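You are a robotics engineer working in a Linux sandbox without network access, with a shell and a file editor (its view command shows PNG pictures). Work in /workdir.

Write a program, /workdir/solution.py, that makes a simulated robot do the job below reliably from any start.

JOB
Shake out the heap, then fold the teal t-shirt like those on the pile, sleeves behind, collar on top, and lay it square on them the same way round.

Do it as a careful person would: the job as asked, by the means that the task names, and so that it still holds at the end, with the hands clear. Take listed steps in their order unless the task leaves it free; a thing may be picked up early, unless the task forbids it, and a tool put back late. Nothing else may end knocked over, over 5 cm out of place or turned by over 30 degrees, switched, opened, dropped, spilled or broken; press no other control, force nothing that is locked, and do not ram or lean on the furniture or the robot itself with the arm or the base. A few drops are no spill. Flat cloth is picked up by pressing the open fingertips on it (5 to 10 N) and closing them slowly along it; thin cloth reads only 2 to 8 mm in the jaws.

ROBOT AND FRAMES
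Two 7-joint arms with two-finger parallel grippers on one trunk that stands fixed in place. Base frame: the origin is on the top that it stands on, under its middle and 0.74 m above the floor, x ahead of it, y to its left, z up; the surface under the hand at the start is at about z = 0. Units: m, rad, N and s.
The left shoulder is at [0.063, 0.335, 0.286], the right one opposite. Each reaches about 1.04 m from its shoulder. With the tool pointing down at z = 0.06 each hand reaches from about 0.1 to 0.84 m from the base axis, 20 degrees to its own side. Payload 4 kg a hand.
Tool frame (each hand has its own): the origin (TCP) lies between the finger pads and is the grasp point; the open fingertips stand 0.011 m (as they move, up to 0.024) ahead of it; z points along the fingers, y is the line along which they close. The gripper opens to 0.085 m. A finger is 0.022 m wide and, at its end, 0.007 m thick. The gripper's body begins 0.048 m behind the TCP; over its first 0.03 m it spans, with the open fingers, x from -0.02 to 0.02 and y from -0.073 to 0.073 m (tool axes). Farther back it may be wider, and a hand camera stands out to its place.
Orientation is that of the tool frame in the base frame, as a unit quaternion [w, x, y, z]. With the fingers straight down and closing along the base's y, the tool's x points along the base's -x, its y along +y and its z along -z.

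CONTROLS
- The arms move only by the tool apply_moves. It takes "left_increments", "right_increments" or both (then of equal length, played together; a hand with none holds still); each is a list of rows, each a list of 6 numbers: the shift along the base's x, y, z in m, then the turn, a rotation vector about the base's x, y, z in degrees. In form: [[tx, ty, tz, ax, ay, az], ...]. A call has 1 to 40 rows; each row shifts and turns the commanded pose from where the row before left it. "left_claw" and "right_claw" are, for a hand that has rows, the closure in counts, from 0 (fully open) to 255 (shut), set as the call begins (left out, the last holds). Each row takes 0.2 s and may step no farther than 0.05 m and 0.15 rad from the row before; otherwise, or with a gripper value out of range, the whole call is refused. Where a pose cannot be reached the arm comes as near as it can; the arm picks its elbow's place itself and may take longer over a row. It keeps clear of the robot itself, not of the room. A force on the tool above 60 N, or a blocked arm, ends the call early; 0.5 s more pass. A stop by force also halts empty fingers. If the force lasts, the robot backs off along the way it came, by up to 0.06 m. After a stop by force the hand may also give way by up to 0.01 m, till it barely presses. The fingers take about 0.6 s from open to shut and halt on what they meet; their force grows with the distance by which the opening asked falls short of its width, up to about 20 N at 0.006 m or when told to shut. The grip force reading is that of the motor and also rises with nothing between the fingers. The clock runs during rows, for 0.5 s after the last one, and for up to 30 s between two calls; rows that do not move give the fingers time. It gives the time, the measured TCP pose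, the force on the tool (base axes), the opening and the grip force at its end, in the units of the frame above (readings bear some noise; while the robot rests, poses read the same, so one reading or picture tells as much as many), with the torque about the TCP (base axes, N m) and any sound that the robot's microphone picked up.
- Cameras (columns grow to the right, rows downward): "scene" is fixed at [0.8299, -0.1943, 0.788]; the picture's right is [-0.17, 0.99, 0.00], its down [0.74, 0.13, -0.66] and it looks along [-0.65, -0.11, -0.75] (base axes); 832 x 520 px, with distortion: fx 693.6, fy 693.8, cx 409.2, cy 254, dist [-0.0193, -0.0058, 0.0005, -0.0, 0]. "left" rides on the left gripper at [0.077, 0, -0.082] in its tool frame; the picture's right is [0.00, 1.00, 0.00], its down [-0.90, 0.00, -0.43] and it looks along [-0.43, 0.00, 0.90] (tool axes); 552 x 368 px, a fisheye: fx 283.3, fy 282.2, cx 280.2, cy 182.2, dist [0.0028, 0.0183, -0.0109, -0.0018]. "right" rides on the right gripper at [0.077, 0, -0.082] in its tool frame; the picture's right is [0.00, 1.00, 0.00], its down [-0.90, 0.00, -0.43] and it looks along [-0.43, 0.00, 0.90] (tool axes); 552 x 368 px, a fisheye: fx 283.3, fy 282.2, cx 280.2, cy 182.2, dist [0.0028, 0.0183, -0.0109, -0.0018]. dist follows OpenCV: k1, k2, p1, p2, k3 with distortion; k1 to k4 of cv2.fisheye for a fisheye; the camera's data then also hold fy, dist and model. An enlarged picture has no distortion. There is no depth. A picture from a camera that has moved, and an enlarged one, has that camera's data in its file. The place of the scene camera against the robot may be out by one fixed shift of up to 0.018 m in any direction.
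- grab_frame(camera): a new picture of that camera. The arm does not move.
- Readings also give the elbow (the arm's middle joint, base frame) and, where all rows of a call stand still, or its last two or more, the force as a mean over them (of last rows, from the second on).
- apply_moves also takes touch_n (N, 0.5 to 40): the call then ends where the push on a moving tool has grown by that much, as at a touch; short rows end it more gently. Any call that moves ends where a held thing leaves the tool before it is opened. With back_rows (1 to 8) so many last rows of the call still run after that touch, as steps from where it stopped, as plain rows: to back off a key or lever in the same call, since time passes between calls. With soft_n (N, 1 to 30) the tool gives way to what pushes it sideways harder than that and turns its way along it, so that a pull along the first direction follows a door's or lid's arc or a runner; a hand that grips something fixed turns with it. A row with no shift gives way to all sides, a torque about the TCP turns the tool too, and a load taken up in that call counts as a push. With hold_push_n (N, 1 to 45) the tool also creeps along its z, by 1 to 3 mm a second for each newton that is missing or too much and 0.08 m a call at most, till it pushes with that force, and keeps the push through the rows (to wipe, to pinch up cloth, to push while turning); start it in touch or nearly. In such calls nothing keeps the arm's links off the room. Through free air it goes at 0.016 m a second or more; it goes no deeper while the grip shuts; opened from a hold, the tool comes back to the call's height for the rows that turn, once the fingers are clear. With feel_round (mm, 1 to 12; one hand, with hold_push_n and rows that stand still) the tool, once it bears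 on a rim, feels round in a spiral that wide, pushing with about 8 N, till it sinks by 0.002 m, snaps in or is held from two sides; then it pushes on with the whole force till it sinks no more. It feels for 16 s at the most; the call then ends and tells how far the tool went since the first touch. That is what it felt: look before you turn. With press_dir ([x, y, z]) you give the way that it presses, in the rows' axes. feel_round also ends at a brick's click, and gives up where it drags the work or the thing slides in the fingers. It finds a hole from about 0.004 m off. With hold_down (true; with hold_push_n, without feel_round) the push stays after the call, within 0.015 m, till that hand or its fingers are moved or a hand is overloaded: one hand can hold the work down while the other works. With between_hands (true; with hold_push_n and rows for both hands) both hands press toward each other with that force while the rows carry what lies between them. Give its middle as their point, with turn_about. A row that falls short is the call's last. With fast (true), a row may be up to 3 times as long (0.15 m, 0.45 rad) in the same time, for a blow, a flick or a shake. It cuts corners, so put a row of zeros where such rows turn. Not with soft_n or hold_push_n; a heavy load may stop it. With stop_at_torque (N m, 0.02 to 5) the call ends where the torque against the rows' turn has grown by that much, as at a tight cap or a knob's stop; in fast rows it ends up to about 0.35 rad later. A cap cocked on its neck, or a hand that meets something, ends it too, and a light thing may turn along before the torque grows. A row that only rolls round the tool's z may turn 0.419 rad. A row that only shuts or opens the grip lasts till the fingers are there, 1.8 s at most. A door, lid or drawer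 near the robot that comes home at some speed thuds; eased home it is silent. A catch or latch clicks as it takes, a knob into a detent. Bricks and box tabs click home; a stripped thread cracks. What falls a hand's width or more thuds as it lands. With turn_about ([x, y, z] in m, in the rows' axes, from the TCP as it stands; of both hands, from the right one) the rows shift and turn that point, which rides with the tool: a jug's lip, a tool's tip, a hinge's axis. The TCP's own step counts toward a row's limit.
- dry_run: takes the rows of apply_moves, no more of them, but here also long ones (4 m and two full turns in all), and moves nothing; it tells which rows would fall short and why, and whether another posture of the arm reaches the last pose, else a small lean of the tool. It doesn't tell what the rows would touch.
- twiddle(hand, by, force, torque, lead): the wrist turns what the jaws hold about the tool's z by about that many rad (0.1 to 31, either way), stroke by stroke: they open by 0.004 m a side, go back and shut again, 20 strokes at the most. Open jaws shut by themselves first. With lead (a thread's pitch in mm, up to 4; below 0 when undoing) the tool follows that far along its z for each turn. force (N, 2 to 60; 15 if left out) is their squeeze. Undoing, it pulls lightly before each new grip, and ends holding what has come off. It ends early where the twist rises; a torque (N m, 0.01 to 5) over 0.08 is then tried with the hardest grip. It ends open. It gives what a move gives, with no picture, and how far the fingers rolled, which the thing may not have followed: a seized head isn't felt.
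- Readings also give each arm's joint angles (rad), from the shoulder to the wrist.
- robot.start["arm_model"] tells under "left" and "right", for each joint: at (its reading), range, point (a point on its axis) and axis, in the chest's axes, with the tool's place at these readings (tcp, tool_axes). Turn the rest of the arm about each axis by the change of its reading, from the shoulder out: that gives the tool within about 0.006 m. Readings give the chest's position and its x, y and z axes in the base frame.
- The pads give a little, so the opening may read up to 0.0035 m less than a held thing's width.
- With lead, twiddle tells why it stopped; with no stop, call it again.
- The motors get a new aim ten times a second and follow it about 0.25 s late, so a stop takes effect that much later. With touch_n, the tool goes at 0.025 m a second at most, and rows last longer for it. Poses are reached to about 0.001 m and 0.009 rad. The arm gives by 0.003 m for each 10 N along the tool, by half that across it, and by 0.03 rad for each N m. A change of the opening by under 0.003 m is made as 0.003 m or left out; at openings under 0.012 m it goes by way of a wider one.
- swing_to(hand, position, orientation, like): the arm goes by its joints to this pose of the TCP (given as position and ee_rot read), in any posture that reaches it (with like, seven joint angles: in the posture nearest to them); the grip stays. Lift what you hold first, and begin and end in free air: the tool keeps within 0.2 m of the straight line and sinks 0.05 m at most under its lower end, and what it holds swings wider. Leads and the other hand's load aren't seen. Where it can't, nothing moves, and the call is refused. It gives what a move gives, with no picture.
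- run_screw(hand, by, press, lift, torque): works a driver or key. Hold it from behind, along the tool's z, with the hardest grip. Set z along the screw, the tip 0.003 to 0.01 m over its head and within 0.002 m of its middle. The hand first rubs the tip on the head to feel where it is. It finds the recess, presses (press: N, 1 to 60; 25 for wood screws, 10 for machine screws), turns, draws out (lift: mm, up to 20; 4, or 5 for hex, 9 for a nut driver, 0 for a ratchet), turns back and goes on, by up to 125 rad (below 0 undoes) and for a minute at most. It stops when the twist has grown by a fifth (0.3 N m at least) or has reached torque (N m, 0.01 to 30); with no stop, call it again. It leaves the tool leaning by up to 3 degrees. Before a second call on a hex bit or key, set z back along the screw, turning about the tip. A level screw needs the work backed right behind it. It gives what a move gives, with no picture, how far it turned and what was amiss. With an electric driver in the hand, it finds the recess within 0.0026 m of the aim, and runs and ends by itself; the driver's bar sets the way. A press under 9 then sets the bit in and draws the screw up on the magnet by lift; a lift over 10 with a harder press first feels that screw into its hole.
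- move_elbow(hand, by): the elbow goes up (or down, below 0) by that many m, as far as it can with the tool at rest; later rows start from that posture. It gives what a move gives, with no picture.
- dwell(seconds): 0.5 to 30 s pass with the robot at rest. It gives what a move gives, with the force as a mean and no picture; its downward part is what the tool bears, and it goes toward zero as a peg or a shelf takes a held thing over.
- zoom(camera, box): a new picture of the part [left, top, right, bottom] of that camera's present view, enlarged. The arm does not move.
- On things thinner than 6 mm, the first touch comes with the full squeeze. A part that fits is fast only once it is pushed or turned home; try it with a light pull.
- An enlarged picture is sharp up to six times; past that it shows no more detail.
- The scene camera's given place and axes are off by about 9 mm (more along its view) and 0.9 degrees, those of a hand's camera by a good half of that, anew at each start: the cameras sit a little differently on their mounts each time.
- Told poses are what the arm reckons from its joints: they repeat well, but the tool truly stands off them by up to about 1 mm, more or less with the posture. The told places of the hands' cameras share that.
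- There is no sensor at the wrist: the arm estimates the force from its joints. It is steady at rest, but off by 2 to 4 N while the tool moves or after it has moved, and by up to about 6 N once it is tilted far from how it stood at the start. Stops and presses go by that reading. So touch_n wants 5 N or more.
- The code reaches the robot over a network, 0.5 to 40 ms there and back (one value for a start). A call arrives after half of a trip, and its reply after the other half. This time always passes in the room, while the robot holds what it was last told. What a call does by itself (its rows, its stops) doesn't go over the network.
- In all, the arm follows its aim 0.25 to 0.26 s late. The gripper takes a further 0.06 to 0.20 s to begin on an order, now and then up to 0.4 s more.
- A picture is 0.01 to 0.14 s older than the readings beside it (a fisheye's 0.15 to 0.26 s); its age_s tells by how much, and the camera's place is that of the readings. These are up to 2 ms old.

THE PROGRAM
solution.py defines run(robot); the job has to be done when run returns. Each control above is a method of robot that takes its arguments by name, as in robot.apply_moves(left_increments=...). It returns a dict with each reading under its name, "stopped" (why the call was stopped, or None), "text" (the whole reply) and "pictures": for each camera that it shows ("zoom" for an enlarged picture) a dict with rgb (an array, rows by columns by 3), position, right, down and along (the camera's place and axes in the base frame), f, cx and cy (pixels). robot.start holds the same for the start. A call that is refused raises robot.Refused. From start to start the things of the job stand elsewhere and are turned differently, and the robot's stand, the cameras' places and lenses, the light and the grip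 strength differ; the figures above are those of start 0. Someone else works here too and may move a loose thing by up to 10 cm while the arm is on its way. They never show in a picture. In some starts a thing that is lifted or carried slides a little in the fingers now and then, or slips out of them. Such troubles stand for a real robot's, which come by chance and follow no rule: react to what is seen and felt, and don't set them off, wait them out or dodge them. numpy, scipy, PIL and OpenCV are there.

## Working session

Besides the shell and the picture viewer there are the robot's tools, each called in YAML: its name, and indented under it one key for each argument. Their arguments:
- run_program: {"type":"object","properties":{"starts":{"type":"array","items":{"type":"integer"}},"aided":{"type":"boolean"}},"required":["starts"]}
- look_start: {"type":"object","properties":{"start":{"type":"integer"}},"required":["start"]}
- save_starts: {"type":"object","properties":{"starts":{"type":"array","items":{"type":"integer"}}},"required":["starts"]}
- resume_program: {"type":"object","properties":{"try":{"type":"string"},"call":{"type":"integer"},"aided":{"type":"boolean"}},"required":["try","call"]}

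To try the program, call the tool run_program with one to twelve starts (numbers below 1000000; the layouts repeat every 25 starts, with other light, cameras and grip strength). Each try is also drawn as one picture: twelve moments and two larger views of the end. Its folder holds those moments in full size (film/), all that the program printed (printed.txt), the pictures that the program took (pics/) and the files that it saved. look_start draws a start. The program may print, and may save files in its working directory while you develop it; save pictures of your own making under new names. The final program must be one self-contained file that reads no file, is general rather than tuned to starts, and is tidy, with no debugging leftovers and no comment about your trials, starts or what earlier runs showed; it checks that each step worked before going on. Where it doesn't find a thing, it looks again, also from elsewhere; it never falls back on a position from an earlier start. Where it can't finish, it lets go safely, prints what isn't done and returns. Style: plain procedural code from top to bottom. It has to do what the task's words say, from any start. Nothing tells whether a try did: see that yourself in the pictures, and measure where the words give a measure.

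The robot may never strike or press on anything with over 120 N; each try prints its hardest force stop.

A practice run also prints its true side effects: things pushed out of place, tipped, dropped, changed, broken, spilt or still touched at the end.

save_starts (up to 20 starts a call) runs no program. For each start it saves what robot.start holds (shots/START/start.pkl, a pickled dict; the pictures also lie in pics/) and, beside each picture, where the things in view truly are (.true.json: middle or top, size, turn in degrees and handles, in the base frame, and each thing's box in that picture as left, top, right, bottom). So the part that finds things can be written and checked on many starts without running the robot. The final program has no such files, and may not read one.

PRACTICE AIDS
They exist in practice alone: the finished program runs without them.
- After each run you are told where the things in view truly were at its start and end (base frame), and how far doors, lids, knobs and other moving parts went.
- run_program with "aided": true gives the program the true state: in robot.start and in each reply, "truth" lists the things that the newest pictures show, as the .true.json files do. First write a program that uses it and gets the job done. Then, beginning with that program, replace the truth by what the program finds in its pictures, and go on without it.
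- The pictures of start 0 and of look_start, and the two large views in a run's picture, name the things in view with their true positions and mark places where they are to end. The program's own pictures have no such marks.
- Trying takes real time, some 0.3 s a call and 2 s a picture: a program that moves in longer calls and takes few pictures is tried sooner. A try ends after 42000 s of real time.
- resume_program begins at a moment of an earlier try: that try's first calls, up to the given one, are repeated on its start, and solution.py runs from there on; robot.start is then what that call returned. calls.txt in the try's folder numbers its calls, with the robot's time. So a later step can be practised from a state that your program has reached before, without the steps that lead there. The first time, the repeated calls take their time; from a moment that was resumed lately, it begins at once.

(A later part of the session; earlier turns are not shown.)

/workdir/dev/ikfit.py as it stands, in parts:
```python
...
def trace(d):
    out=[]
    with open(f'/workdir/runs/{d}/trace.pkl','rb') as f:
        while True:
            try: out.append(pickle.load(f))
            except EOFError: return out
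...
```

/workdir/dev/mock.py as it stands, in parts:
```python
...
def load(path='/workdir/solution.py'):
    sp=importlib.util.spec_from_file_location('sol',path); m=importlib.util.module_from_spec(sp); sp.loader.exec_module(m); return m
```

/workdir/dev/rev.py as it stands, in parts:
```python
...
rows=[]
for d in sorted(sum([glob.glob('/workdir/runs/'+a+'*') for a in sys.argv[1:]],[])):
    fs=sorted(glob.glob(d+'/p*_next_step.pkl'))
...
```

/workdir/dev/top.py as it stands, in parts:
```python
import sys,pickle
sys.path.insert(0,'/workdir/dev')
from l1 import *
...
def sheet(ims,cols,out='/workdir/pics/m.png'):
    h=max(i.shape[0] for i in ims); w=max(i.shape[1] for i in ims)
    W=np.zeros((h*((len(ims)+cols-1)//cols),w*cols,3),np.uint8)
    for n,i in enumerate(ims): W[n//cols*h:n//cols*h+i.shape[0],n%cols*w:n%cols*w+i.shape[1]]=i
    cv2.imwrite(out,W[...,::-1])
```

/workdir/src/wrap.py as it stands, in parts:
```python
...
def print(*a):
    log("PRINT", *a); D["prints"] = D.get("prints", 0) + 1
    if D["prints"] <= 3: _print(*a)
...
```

View /workdir/pics/m.png

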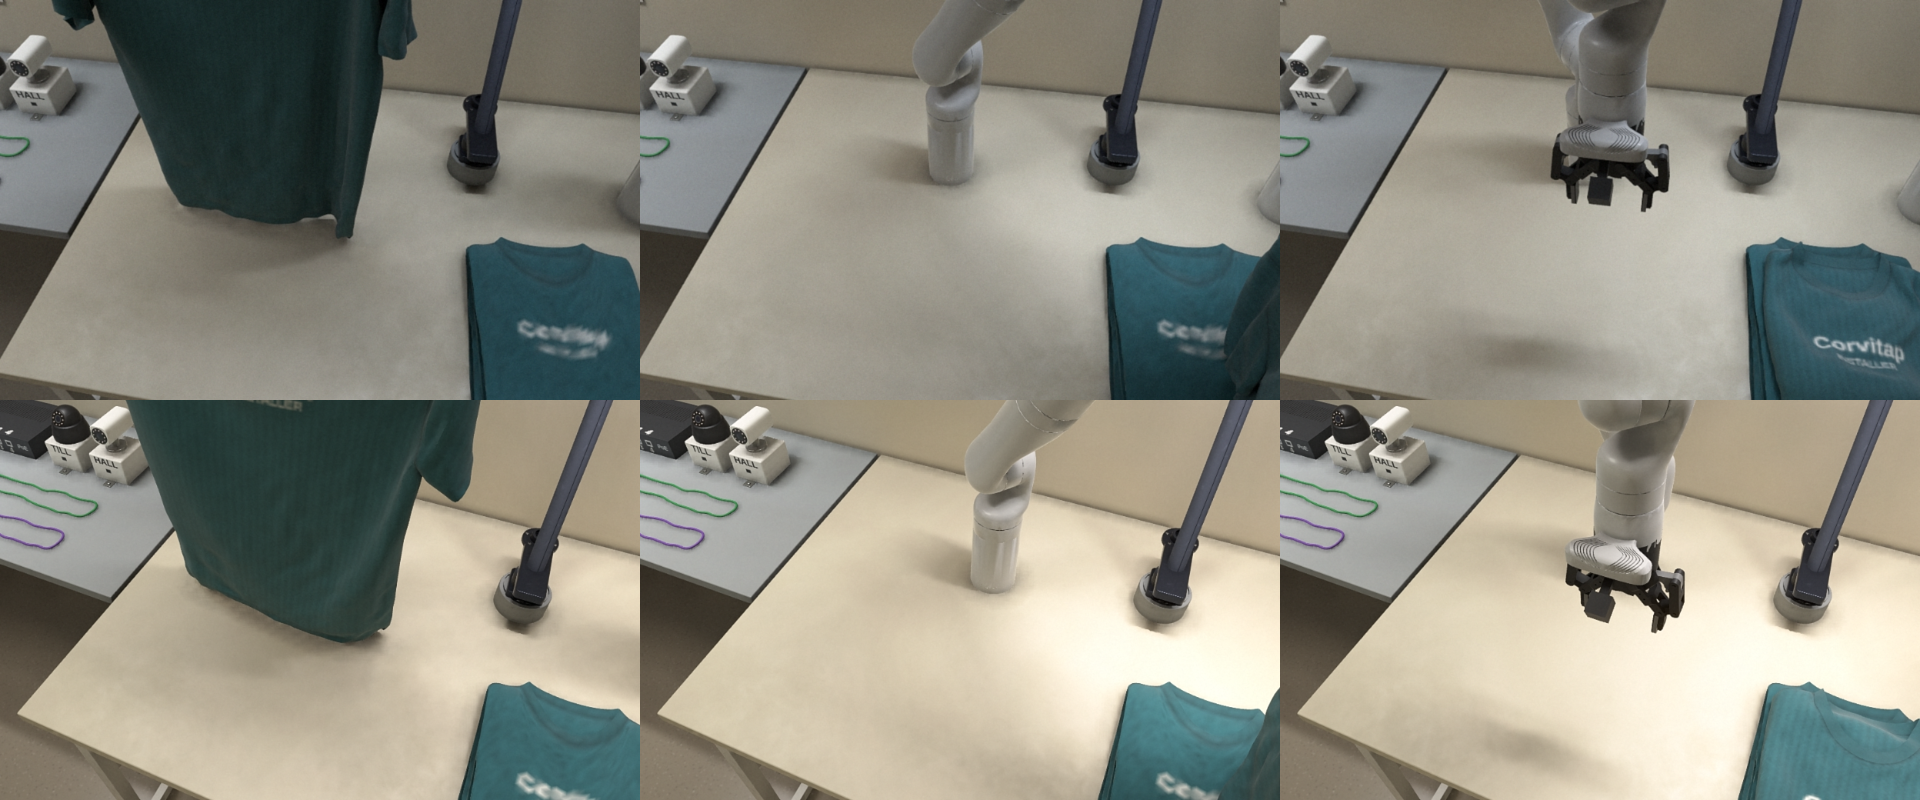

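```bash
cd /workdir; grep -n "" runs/009_start5/log.txt | sed -e 's/q \[.*//' | sed -n 28,75p | cut -c1-170; tail -60 runs/009_start5/solution.py; grep "pinch<fold_onto" runs/014_start1*/log.txt | sed -e 's/q\[[^]]*\]//g' | cut -c6-200
```

```text
28:    r [ 0.234 -0.606  0.032] F [0.5, -0.3, 8.9] gap 0.0024 42.4 
29:    T laid [[0.192, -0.622, 0.002], [0.213, -0.236, 0.002], [0.331, -0.179, 0.001], [0.338, -0.639, 0.013]] [0.197, -0.398, 0.04] 0.43 0.057
30:  plan 0.01 0.0 [1. 0. 0. 0.]
31:[212s t=67.1 call 14] look stop=None
32:    l [0.349 0.05  0.374] F [-0.4, 0.1, 0.5] gap 0.0352 0.0 
33:    r [ 0.37 -0.38  0.5 ] F [-1.9, -1.5, 0.8] gap 0.0352 0.1 
34:    T z [[0.201, -0.623, 0.002], [0.211, -0.237, 0.002], [0.331, -0.18, 0.001], [0.344, -0.637, 0.014]] [0.185, -0.401, 0.005] 0.44 0.037
35:    T z [[0.201, -0.623, 0.002], [0.211, -0.237, 0.002], [0.331, -0.18, 0.001], [0.344, -0.637, 0.014]] [0.185, -0.401, 0.005] 0.44 0.037
36:fold 0.48974124739515557 shoulder 0.18254680906171492 hem 0.20600000000000002 neck points 0.16703816879408545
37:  plan 0.03 0.0 [2. 3. 4. 2.]
38:  pinch tilts [ -0.453   0.097 -13.962   0.009] 0.004257107903133319
39:[229s t=72.3 call 19] pressed stop=None
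40:    l [ 0.465 -0.259  0.027] F [0.0, 2.5, 5.3] gap 0.0404 0.6 
41:    r [ 0.232 -0.259  0.029] F [-0.6, -1.3, 13.9] gap 0.0408 2.2 
42:[247s t=73.5 call 20] closing stop=None
43:    l [ 0.465 -0.26   0.029] F [0.7, 1.4, 4.6] gap 0.0028 41.8 
44:    r [ 0.232 -0.259  0.03 ] F [-0.8, -1.4, 12.3] gap 0.0048 41.9 
45:  plan 0.04 0.01 [21. 31. 11.  5.]
46:[289s t=77.5 call 21] lifted stop=None
47:    l [ 0.456 -0.247  0.539] F [-1.0, -0.4, -1.5] gap 0.0024 42.2 
48:    r [ 0.222 -0.26   0.543] F [-0.9, -1.9, 0.0] gap 0.0044 42.0 
49:    T side [[0.2, -0.265, 0.109], [0.2, -0.24, 0.445], [0.307, -0.211, 0.344], [0.312, -0.279, 0.051]] [0.186, -0.295, 0.406] 0.08 0.546
50:    T  [[0.201, -0.265, 0.109], [0.2, -0.24, 0.445], [0.307, -0.211, 0.344], [0.312, -0.281, 0.051]] [0.186, -0.294, 0.406] 0.08 0.546
51:    T  [[0.2, -0.265, 0.109], [0.2, -0.24, 0.445], [0.307, -0.211, 0.345], [0.312, -0.283, 0.051]] [0.186, -0.294, 0.406] 0.08 0.546
52:  plan 0.07 0.001 [17. 22.  9. 17.]
53:[357s t=84.1 call 25] over stop=None
54:    l [0.525 0.181 0.552] F [-1.9, 0.0, -1.4] gap 0.0024 41.9 
55:    r [0.287 0.167 0.552] F [-1.5, 2.0, 0.9] gap 0.0044 42.3 
56:    T over [[0.259, 0.18, 0.117], [0.263, 0.196, 0.457], [0.37, 0.216, 0.353], [0.367, 0.139, 0.058]] [0.247, 0.152, 0.414] 0.08 0.554
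57:  plan 0.01 0.0 [6. 4. 5. 8.]
58:[399s t=87.4 call 27] turn stop=None
59:    l [ 0.532 -0.03   0.339] F [-1.3, 2.2, -0.6] gap 0.0024 42.0 
60:    r [ 0.294 -0.037  0.339] F [-0.9, -1.0, -0.2] gap 0.0044 41.2 
61:    T turn [[0.256, 0.112, 0.044], [0.262, -0.022, 0.242], [0.375, 0.004, 0.133], [0.367, 0.163, 0.04]] [0.256, -0.066, 0.196] 0.18 0.336
62:  plan 0.03 0.0 [1. 1. 2. 2.]
63:[452s t=90.4 call 29] laid stop=None
64:    l [0.528 0.254 0.079] F [0.1, -0.9, 1.7] gap 0.0028 41.8 
65:    r [0.291 0.25  0.078] F [-0.3, -1.8, 0.5] gap 0.0044 42.0 
66:    T laid [[0.256, 0.117, 0.041], [0.25, 0.185, 0.051], [0.375, 0.078, 0.051], [0.367, 0.163, 0.043]] [0.246, 0.13, 0.052] 0.25 0.081
67:  plan 0.03 0.001 [2. 2. 3. 4.]
68:[506s t=96.0 call 32] look stop=None
69:    l [0.371 0.13  0.474] F [-0.1, 1.8, 0.3] gap 0.0296 0.1 
70:    r [ 0.37  -0.249  0.275] F [-1.8, -0.5, 0.9] gap 0.0304 0.1 
71:    T end [[0.256, 0.117, 0.041], [0.247, 0.183, 0.05], [0.375, 0.077, 0.05], [0.367, 0.163, 0.042]] [0.246, 0.127, 0.048] 0.26 0.079
72:    T end [[0.256, 0.117, 0.041], [0.247, 0.183, 0.05], [0.375, 0.077, 0.05], [0.367, 0.163, 0.042]] [0.246, 0.127, 0.048] 0.26 0.079
73:    T end [[0.256, 0.117, 0.041], [0.247, 0.183, 0.05], [0.375, 0.077, 0.05], [0.367, 0.163, 0.042]] [0.246, 0.127, 0.048] 0.26 0.079
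74:Sun Jan  3 06:36:08 2027
    for i, h in enumerate(HANDS):
        if h in given: out[h] = [(p - TIP * R[:, 2], R) for p, R in zip(Wt[:, i, :3], lean(Wt[:, i, 3], t[:, i]))]
    S["tilts"] = np.degrees(t).reshape(-1, 4); S["bad"] = np.sqrt(bad(t))
    return out
def fly(left=None, right=None, **kw):
    t = time.time(); p = plan(left, right); log("  plan", round(time.time() - t, 2), S["bad"].max().round(3), np.abs(S["tilts"]).max(0).round())
    return go(**p, **kw)
def pinch2(spots, gap=0.04, z0=0.0, press=0.001, steps=1):
    """spots: hand -> (xy, yaw)"""
    p = plan(**{h: [W([*xy, z0 + 0.07], yaw, stiff=(3, 30)), W([*xy, z0 + 0.012], yaw, stiff=(3, 1000))] for h, (xy, yaw) in spots.items()})
    log("  pinch tilts", S["tilts"][-1], S["bad"].max())
    go(**p, **{h + "_claw": counts(gap) for h in spots})
    def at(xy, R, up, g): return V(xy[0], xy[1], z0 + up + 0.011 * abs(R[2, 0])) - tip_ahead(g) * R[:, 2], R
    go(**{h: at(xy, S["cmd"][h][1], -press, gap) for h, (xy, _) in spots.items()}, speed=0.04); show("pressed")
    for g in np.linspace(gap, 0, steps + 1)[1:]:
        go(**{h: at(xy, S["cmd"][h][1], -press, g) for h, (xy, _) in spots.items()}, **{h + "_claw": counts(g) for h in spots}); show("closing")
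def run(robot):
    begin(robot)
    st = int(os.getcwd().split("start")[-1].split("_")[0])
    arc = {0: 0.19, 4: 0.15, 5: 0.23}[st]
    log(os.getcwd(), time.ctime())
    c = outline(grab("right", "diag"), (0.05, 0.65, -0.8, -0.035))
    i = np.argmin(np.linalg.norm(c - S["T"]["neck"][:2], axis=1)); n = len(c); spots = {}
    for h, sg in (("left", 1), ("right", -1)):
        j = i + sg * int(arc / 0.002); t = unit(c[(j + 12) % n] - c[(j - 12) % n]); inw = V(-t[1], t[0])
        spots[h] = (c[j % n] + 0.010 * inw, bearing(-t)); log(h, spots[h])
    fly(**{h: W([*xy, 0.1], yaw) for h, (xy, yaw) in spots.items()}, speed=0.5, turn=1.6)
    pinch2(spots, gap=0.04)
    w = np.linalg.norm(spots["left"][0] - spots["right"][0]); log("w", w)
    yc = -0.40
    def way(*pts, **kw):
        return fly(left=[W([x, yc + w / 2, z], -90, stiff=(1, s)) for x, z, s in pts], right=[W([x, yc - w / 2, z], -90, stiff=(1, s)) for x, z, s in pts], **kw)
    fly(**{h: [W([*xy, 0.2], yaw), W([0.33, yc + (w / 2 if h == "left" else -w / 2), 0.62], -90), W([0.23, yc + (w / 2 if h == "left" else -w / 2), 0.63], -90)] for h, (xy, yaw) in spots.items()}, speed=0.35, turn=1.0); show("hang")
    grab("scene", "hang"); grab("left")
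    way((0.55, 0.305, 1), speed=0.22); show("turn"); grab("scene", "turn")
    way((0.545, 0.29, 1), (0.30, 0.06, 3), (0.235, 0.006, 30), speed=0.2); show("laid"); grab("scene", "laid")
    claws(0.035, 0.035)
    a, b = state("left")[:3], state("right")[:3]
    fly(left=[W(a + [0, 0, 0.08], -90), W([0.35, 0.05, 0.35], -45)], right=[W(b + [0, 0, 0.08], -90), W([0.37, -0.38, 0.476], 0)], speed=0.5, turn=1.6); show("look")
    c = outline(grab("right", "z"), (0.05, 0.65, -0.8, -0.035)); grab("scene", "z")
    nk = V(*S["T"]["neck"][:2]); y = nk[1] + 0.143
    e = c[np.abs(c[:, 1] - y) < 0.003]; xf = e[:, 0].max(); xs = e[:, 0].min()
    hem = np.mean([p[0] for p in S["T"]["own_corners"][:2]]); log("fold", xf, "shoulder", xs, "hem", hem, "neck points", c[:, 0].min())
    xs = hem + 0.02; xf = xf - 0.025
    spots = {"right": (V(xs, y), 0), "left": (V(xf, y), 0)}
    fly(**{h: W([*xy, 0.12], yaw) for h, (xy, yaw) in spots.items()}, speed=0.5, turn=1.6)
    pinch2(spots, gap=0.04, z0=0.002, steps=1)
    P = S["TP"]; C = V(*P["centre"][:2]); yaw = P["yaw"] - 90; ex = RZ(yaw)[:2, 0]; ey = RZ(yaw)[:2, 1]; top = 0.039
    off = {"left": 0.186 - 0.025, "right": 0.186 - 0.025 - (xf - xs)}
    def on(h, u, z, s=1): return W([*(C + off[h] * ex + u * ey), top + z], yaw, stiff=(1, s))
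    fly(**{h: [W([*(xy + [0, -0.05]), 0.2], 0), W([*(xy + [0, 0.0]), 0.52], 0)] for h, (xy, _) in spots.items()}, speed=0.25); show("lifted"); grab("scene", "side"); grab("left"); grab("right")
    fly(**{h: [on(h, 0.06, 0.49)] for h in HANDS}, speed=0.25); show("over"); grab("scene", "over")
    fly(**{h: [on(h, -0.15, 0.275)] for h in HANDS}, speed=0.18); show("turn"); grab("scene", "turn")
    fly(**{h: [on(h, -0.14, 0.25), on(h, 0.08, 0.06, 3), on(h, 0.135, 0.014, 30)] for h in HANDS}, speed=0.18); show("laid"); grab("scene", "laid")
    claws(0.03, 0.03)
    a, b = state("left")[:3], state("right")[:3]
    fly(left=[W(a + [0, 0.01, 0.08], yaw), W([0.5, 0.25, 0.3], 0), W([0.37, 0.13, 0.45], 0)], right=[W(b + [0, 0.01, 0.08], yaw), W([0.3, -0.05, 0.2], 0), W([0.37, -0.25, 0.25], 0)], speed=0.4, turn=1.2); show("look")
    claws(0.085, 0.085)
    grab("left", "end"); grab("right", "end"); grab("scene", "end")
    log(time.ctime())
014_start107/log.txt:[798s t=125.9 c72]  pinch<fold_onto_pile | l [ 0.5   -0.25   0.157] F[1 0 0] g40.5/0  | r [ 0.278 -0.251  0.156] F[0 1 0] g40.5/0 
014_start107/log.txt:[803s t=128.7 c74]  pinch<fold_onto_pile | l [ 0.497 -0.253  0.038] F[ 1 -1  0] g40.5/0  | r [ 0.28  -0.251  0.038] F[ 0 -1  0] g40.5/0 
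014_start107/log.txt:[812s t=129.6 c75]  pinch<fold_onto_pile | l [ 0.499 -0.253  0.027] F[0 1 5] g40.8/1  | r [ 0.28  -0.251  0.027] F[ 0  0 11] g40.5/1 
014_start107/log.txt:[833s t=131.2 c76]  pinch<fold_onto_pile | l [ 0.499 -0.254  0.029] F[1 1 5] g4.1/13  | r [ 0.281 -0.25   0.029] F[ 0 -1  9] g4.4/13 
014_start112/log.txt:[781s t=124.7 c71]  pinch<fold_onto_pile | l [ 0.503 -0.257  0.157] F[ 0  0 -1] g40.4/0  | r [ 0.281 -0.256  0.156] F[-1  2  1] g39.6/0 
014_start112/log.txt:[785s t=127.5 c73]  pinch<fold_onto_pile | l [ 0.502 -0.26   0.04 ] F[0 0 0] g40.4/0  | r [ 0.283 -0.256  0.037] F[0 2 0] g39.6/0 
014_start112/log.txt:[792s t=128.4 c74]  pinch<fold_onto_pile | l [ 0.501 -0.26   0.028] F[0 0 4] g40.4/0  | r [ 0.283 -0.256  0.027] F[ 0  1 10] g40.0/1 
014_start112/log.txt:[810s t=129.9 c75]  pinch<fold_onto_pile | l [ 0.501 -0.26   0.029] F[ 0 -1  2] g3.6/4  | r [ 0.284 -0.256  0.029] F[-1 -1 10] g5.6/9 
014_start135/log.txt:[799s t=126.7 c72]  pinch<fold_onto_pile | l [ 0.493 -0.258  0.156] F[-2  1 -3] g30.8/0  | r [ 0.266 -0.258  0.155] F[-1 -2  0] g29.6/0 
014_start135/log.txt:[805s t=131.7 c75]  pinch<fold_onto_pile | l [ 0.492 -0.259  0.037] F[ 0 -1  0] g30.8/0  | r [ 0.269 -0.26   0.037] F[-2  0  2] g29.6/0 
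014_start135/log.txt:[814s t=132.6 c76]  pinch<fold_onto_pile | l [ 0.493 -0.26   0.029] F[-2  1  6] g30.8/0  | r [ 0.269 -0.259  0.029] F[-1 -2 12] g29.6/0 
014_start135/log.txt:[830s t=133.8 c77]  pinch<fold_onto_pile | l [ 0.493 -0.26   0.029] F[-2  2  4] g2.3/8  | r [ 0.27  -0.259  0.029] F[ 0 -1 11] g2.3/16 
014_start141/log.txt:[788s t=122.6 c71]  pinch<fold_onto_pile | l [ 0.501 -0.265  0.155] F[ 2 -1  1] g29.5/0  | r [ 0.285 -0.263  0.156] F[ 0 -1  1] g30.4/0 
014_start141/log.txt:[794s t=125.7 c73]  pinch<fold_onto_pile | l [ 0.5   -0.266  0.038] F[ 0 -1  3] g29.5/0  | r [ 0.286 -0.262  0.037] F[ 0 -1  3] g30.8/0 
014_start141/log.txt:[803s t=126.6 c74]  pinch<fold_onto_pile | l [ 0.501 -0.268  0.03 ] F[0 0 8] g30.0/0  | r [ 0.286 -0.262  0.028] F[-1 -1 11] g30.8/1 
014_start141/log.txt:[832s t=128.5 c75]  pinch<fold_onto_pile | l [ 0.5   -0.269  0.031] F[ 2 -1  8] g2.8/6  | r [ 0.287 -0.263  0.029] F[-2  1 14] g3.2/29 
014_start165/log.txt:[793s t=122.3 c72]  pinch<fold_onto_pile | l [ 0.506 -0.252  0.157] F[-1  0 -2] g40.3/0  | r [ 0.287 -0.253  0.156] F[ 0 -1  2] g40.0/0 
014_start165/log.txt:[798s t=125.1 c74]  pinch<fold_onto_pile | l [ 0.504 -0.255  0.038] F[-1  1 -2] g40.3/0  | r [ 0.289 -0.253  0.038] F[1 0 2] g40.0/0 
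014_start165/log.txt:[806s t=126.0 c75]  pinch<fold_onto_pile | l [ 0.505 -0.256  0.028] F[-1  2  4] g40.7/0  | r [ 0.288 -0.252  0.027] F[ 1 -1 10] g40.0/1 
014_start165/log.txt:[822s t=127.2 c76]  pinch<fold_onto_pile | l [ 0.504 -0.257  0.031] F[0 0 3] g4.8/5  | r [ 0.288 -0.253  0.029] F[ 2 -1 10] g4.8/6 
```

```bash
cd /workdir; cat > dev/raw.py <<'E'
import sys,glob,pickle; sys.path.insert(0,'/workdir/dev')
from top import *
cols,w=int(sys.argv[1]),int(sys.argv[2]); ims=[]
for a in sys.argv[3:]:
    for f in sorted(glob.glob('/workdir/runs/'+a+'*.pkl')):
        p,T=pickle.load(open(f,'rb')); im=p['rgb']
        im=cv2.resize(np.clip(255*(im/255.)**0.75,0,255).astype(np.uint8),(w,int(w*im.shape[0]/im.shape[1])),interpolation=cv2.INTER_AREA)
        cv2.putText(im,'/'.join(f.split('/')[-2:])[:-4],(3,12),0,0.4,(255,0,0)); ims.append(im)
sheet(ims,cols)
E
python3 dev/raw.py 3 500 "014_start107/p01[234789]" "014_start135/p01[234789]"
```

```text
(no output)
```

View /workdir/pics/m.png

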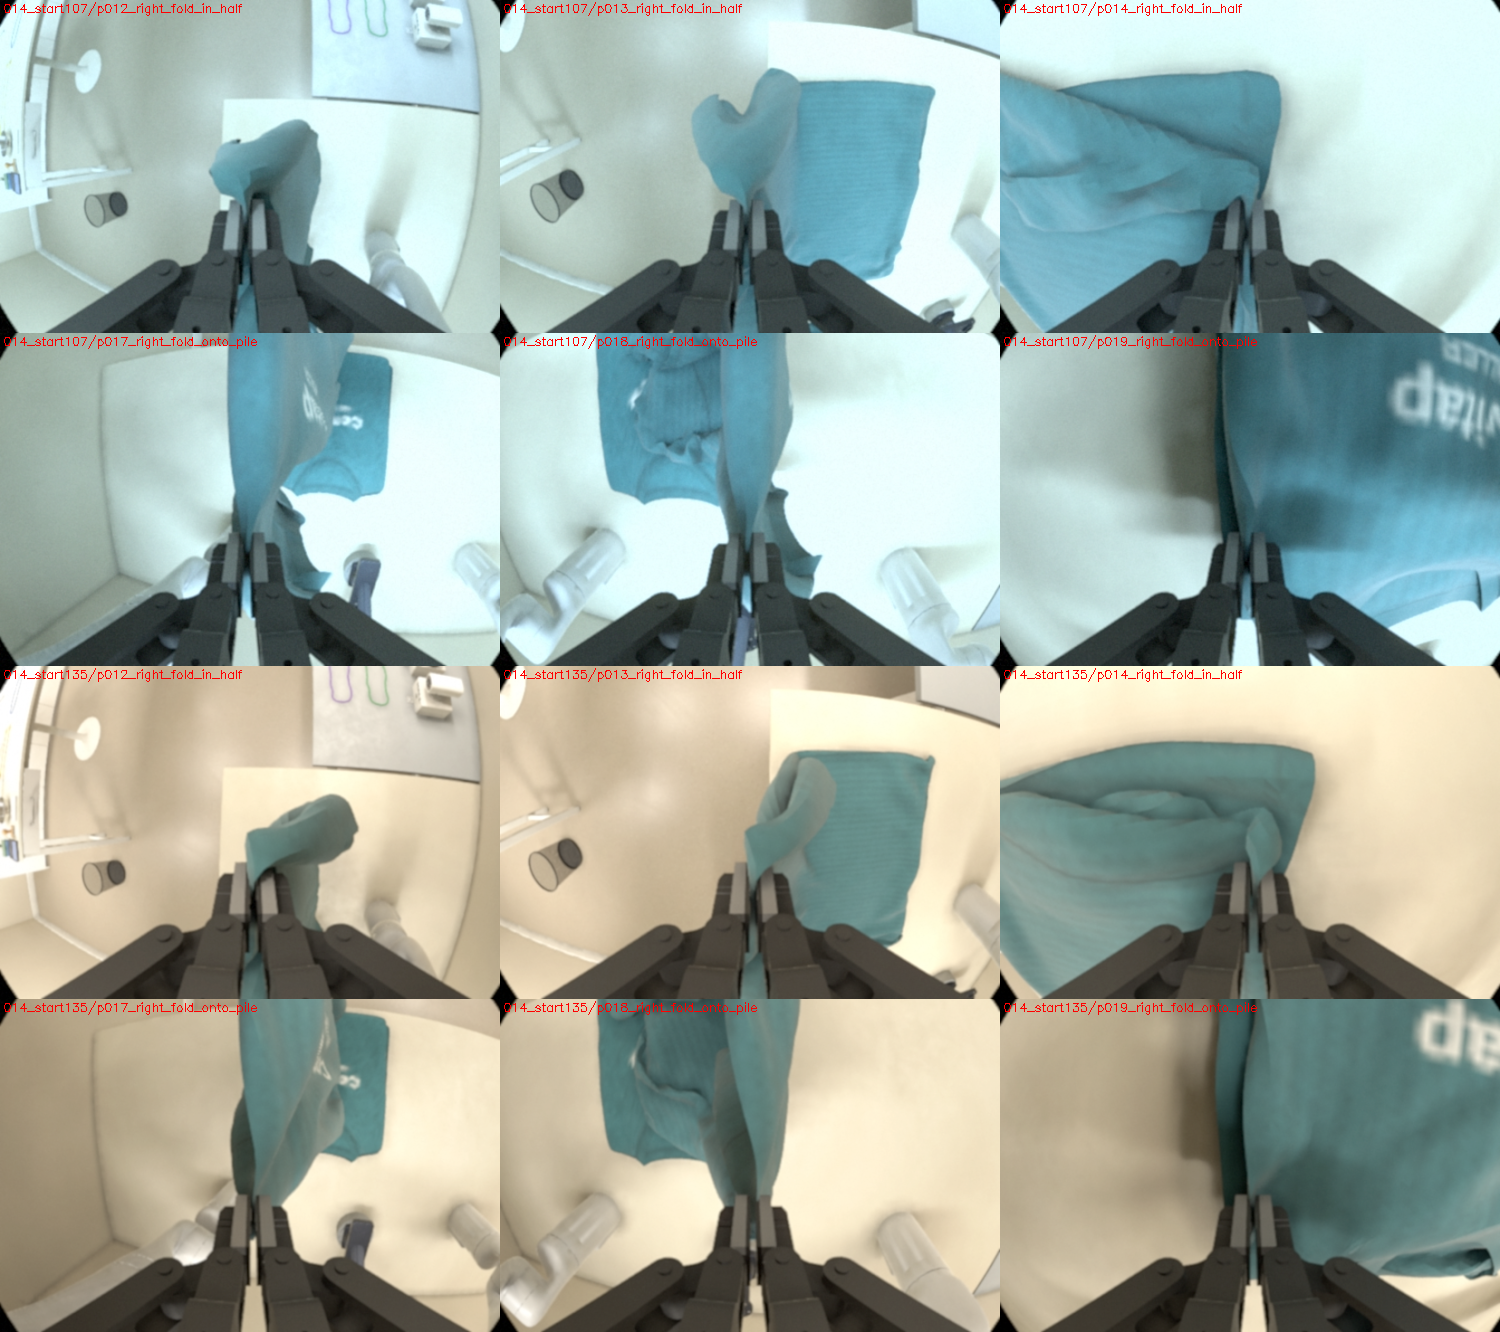

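```bash
cd /workdir; for r in 107 112 135 141 165 171; do echo $r; grep -E "^\[" runs/014_start$r/log.txt | grep -E "fold_onto|fold_in|set_jaws<pinch|shake<|spread<" | sed -E 's/^\[[0-9]+s t=([0-9.]+) c[0-9]+\] +([a-z_]+)<[a-z_]+ .*F\[[^]]*\] (g[0-9./]+).*F\[[^]]*\] (g[0-9./]+).*/\2 \3 \4/' | grep -v -E "g[2-8][0-9]\.[0-9]/[0-9] g[2-8][0-9]\." | tr '\n' ';'; echo; done; python3 - <<'E'
import pickle
f=open('/workdir/runs/014_start107/trace.pkl','rb'); L=[]
while True:
    try: L.append(pickle.load(f))
    except EOFError: break
for i in (54,75,76): print(L[i][0],L[i][1]); print(L[i][2]['text'][:900])
E
```

```text
107
set_jaws g5.1/39 g85.3/0;shake g5.1/39 g85.3/0;shake g5.1/39 g85.3/0;set_jaws g4.8/39 g4.4/39;spread g4.8/39 g4.4/38;spread g4.8/38 g4.4/39;pinch g2.7/39 g2.7/38;set_jaws g2.7/38 g2.7/39;fold_in_half g2.7/38 g2.7/39;set_jaws g2.7/39 g2.7/39;fold_in_half g2.7/39 g2.7/39;fold_in_half g2.7/38 g2.7/38;pinch g4.1/13 g4.4/13;set_jaws g4.1/12 g4.4/13;fold_onto_pile g3.7/10 g3.7/11;set_jaws g3.7/10 g3.7/10;fold_onto_pile g3.7/11 g3.7/10;fold_onto_pile g3.7/10 g4.1/11;
112
set_jaws g7.5/5 g85.2/0;shake g7.2/4 g85.2/0;shake g7.2/4 g85.2/0;set_jaws g7.2/3 g6.4/7;spread g7.2/3 g6.4/7;spread g6.8/2 g6.4/7;pinch g2.3/25 g3.2/25;set_jaws g2.3/25 g3.2/25;fold_in_half g2.3/25 g3.2/25;set_jaws g2.3/25 g3.2/24;fold_in_half g2.3/25 g3.2/25;fold_in_half g2.3/25 g3.2/25;pinch g3.6/4 g5.6/9;set_jaws g3.6/3 g4.4/15;fold_onto_pile g2.3/24 g3.6/24;set_jaws g2.3/25 g3.6/25;fold_onto_pile g2.3/25 g3.6/25;fold_onto_pile g2.3/25 g3.6/25;
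135
set_jaws g7.2/7 g85.1/0;shake g6.8/7 g85.1/0;shake g6.8/6 g85.1/0;set_jaws g6.8/6 g4.6/44;spread g6.8/5 g4.6/44;spread g6.8/5 g4.6/44;pinch g2.7/44 g3.0/44;set_jaws g2.7/44 g3.0/43;fold_in_half g2.7/43 g3.0/43;set_jaws g2.7/44 g3.0/44;fold_in_half g2.7/44 g3.0/44;fold_in_half g2.7/44 g3.0/44;pinch g2.3/8 g2.3/16;set_jaws g2.3/8 g2.3/16;fold_onto_pile g2.3/8 g2.3/15;set_jaws g2.3/8 g2.3/14;fold_onto_pile g2.3/8 g2.3/15;fold_onto_pile g2.3/8 g2.3/15;
141
set_jaws g5.2/19 g85.3/0;shake g5.2/19 g85.3/0;shake g5.2/18 g85.3/0;set_jaws g5.2/19 g4.8/28;spread g4.8/18 g4.8/28;spread g4.8/18 g4.3/28;pinch g3.2/29 g3.2/28;set_jaws g3.2/28 g3.2/28;fold_in_half g3.2/28 g3.2/28;set_jaws g3.2/28 g3.2/28;fold_in_half g3.2/27 g3.2/28;fold_in_half g3.2/28 g3.6/28;pinch g2.8/6 g3.2/29;set_jaws g2.8/5 g3.2/28;fold_onto_pile g2.4/4 g2.8/28;set_jaws g2.4/4 g2.8/28;fold_onto_pile g2.4/5 g2.8/28;fold_onto_pile g2.8/6 g2.8/28;
165
set_jaws g5.6/17 g85.1/0;shake g5.6/17 g85.1/0;shake g5.6/16 g85.1/0;set_jaws g5.6/16 g6.7/7;spread g5.6/16 g6.7/7;spread g5.2/16 g6.3/8;pinch g3.3/25 g3.3/25;set_jaws g3.3/24 g3.3/25;fold_in_half g3.0/24 g3.3/25;set_jaws g3.0/25 g3.3/25;fold_in_half g3.0/25 g3.3/25;fold_in_half g3.3/25 g3.3/25;pinch g4.8/5 g4.8/6;set_jaws g4.8/5 g4.8/7;fold_onto_pile g4.1/2 g4.1/5;set_jaws g4.1/3 g4.1/5;fold_onto_pile g4.1/2 g4.1/5;fold_onto_pile g4.4/4 g4.4/5;
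171
set_jaws g6.9/6 g85.3/0;shake g6.4/7 g85.3/0;shake g6.4/6 g85.3/0;set_jaws g6.4/6 g4.3/39;spread g6.4/6 g4.3/39;spread g6.0/5 g4.3/39;pinch g2.4/39 g3.2/39;set_jaws g2.4/39 g3.2/39;fold_in_half g2.4/39 g3.2/38;set_jaws g2.4/39 g3.2/38;fold_in_half g2.4/39 g3.2/39;fold_in_half g2.4/38 g3.2/38;pinch g4.3/11 g5.6/7;set_jaws g4.3/11 g5.6/7;fold_in_half g4.1/10 g3.6/39;set_jaws g4.1/10 g3.6/39;fold_in_half g4.1/10 g3.6/38;fold_in_half g4.1/10 g3.6/39;set_jaws g5.6/34 g85.3/0;
apply_moves {'left_increments': [[-8.624457259465146e-09, 3.2514047010323566e-09, 0.0022452352600894725, 0.0, 0.0, 0.0]], 'right_increments': [[-3.850720438069999e-07, 1.7356240961663438e-06, 0.0022452334919865514, 0.0, 0.0, 0.0]], 'left_claw': 255, 'right_claw': 255, 'fast': False}
t: 100.3
left_position: [0.2345, -0.1454, 0.0261]
left_ee_rot: [0.003, 0.984, -0.178, 0.003]
left_ft_force: [0.2, -1.1, 4.9]
left_wrist_torque: [-0.14, 0.17, 0.03]
left_finger_gap: 0.0027
left_gripper_force: 38.8
left_joint angles: [1.286, 0.805, 0.112, 1.648, -0.124, 0.689, -0.756]
left_elbow: [0.1499, 0.0399, 0.577]
right_position: [0.5024, -0.4414, 0.0266]
right_ee_rot: [0.001, 0.779, -0.627, 0.001]
right_ft_force: [-2.1, 0.0, 6.9]
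right_wrist_torque: [-0.36, 0.11, -0.02]
right_finger_gap: 0.0027
right_gripper_force: 37.6
right_joint angles: [-0.15, 0.735, 0.147, 1.826, -0.171, 0.59, -0.951]
right_elbow: [0.3391, -0.3779, 0.5972]
left joints allow a turn about the tool's z of: [4.712, -2.967]
right joints allow a turn about the tool's z of: [2.967, -5.236]
chest position: [-0.0001, 0.0003, 0.2857]
chest axes: [[1.0, 0.0, 0.0001], [0.0, 1.0, -0.0001], [-0.0001, 0.0001, 1.0]]
apply_moves {'left_increments': [[-0.00019534834862822148, 4.313560544422224e-06, 0.0022105918494830686, 0.0, 0.0, 0.0]], 'right_increments': [[0.00018203041406539278, -4.866719559015742e-07, 0.0022307193207469454, 0.0, 0.0, 0.0]], 'left_claw': 255, 'right_claw': 255, 'fast': False}
t: 131.2
left_position: [0.4987, -0.2535, 0.029]
left_ee_rot: [0.003, 0.999, -0.004, 0.045]
left_ft_force: [0.7, 0.7, 4.7]
left_wrist_torque: [-0.04, 0.2, 0.01]
left_finger_gap: 0.0041
left_gripper_force: 12.7
left_joint angles: [1.035, 1.299, 0.393, 0.49, -0.319, 1.326, -0.857]
left_elbow: [0.2733, -0.0161, 0.3969]
right_position: [0.2813, -0.2501, 0.0289]
right_ee_rot: [0.002, 0.999, -0.002, -0.037]
right_ft_force: [0.4, -1.1, 8.9]
right_wrist_torque: [-0.08, 0.0, 0.04]
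right_finger_gap: 0.0044
right_gripper_force: 13.0
right_joint angles: [0.202, 0.539, -0.148, 2.466, 0.253, 0.22, -0.585]
right_elbow: [0.272, -0.292, 0.647]
left joints allow a turn about the tool's z of: [4.014, -2.269]
right joints allow a turn about the tool's z of: [4.014, -4.887]
chest position: [-0.0001, 0.0003, 0.2857]
chest axes: [[1.0, 0.0, 0.0002], [0.0, 1.0, -0.0001], [-0.0002, 0.0001, 1.0]]
apply_moves {'left_increments': [[0.0, 0.0, 0.0, 0.0, 0.0, 0.0]], 'right_increments': [[0.0, 0.0, 0.0, 0.0, 0.0, 0.0]], 'left_claw': 255, 'right_claw': 255, 'fast': False}
t: 131.9
left_position: [0.4986, -0.2536, 0.029]
left_ee_rot: [0.003, 0.999, -0.004, 0.045]
left_ft_force: [1.1, 0.3, 4.3]
left_mean force: [1.07, 0.49, 4.54]
left_wrist_torque: [0.05, 0.22, 0.03]
left_finger_gap: 0.0041
left_gripper_force: 12.4
left_joint angles: [1.035, 1.297, 0.393, 0.492, -0.319, 1.325, -0.857]
left_elbow: [0.272, -0.0161, 0.3971]
right_position: [0.2814, -0.2505, 0.0289]
right_ee_rot: [0.002, 0.999, -0.002, -0.037]
right_ft_force: [-0.7, -0.6, 9.2]
right_mean force: [-0.62, -0.57, 9.13]
right_wrist_torque: [0.06, 0.05, 0.08]
right_finger_gap: 0.0044
right_gripper_force: 12.7
right_joint angles: [0.199, 0.539, -0.15, 2.466, 0.255, 0.22, -0.583]
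right_elbow: [0.2721, -0.2929, 0.647]
left joints allow a turn about the tool's z of: [4.014, -2.269]
right joints allow a turn about the tool's z of: [4.014, -4.887]
chest position: [-0.0001, 0.0003, 0.2857]
chest axes: [[1.0
```

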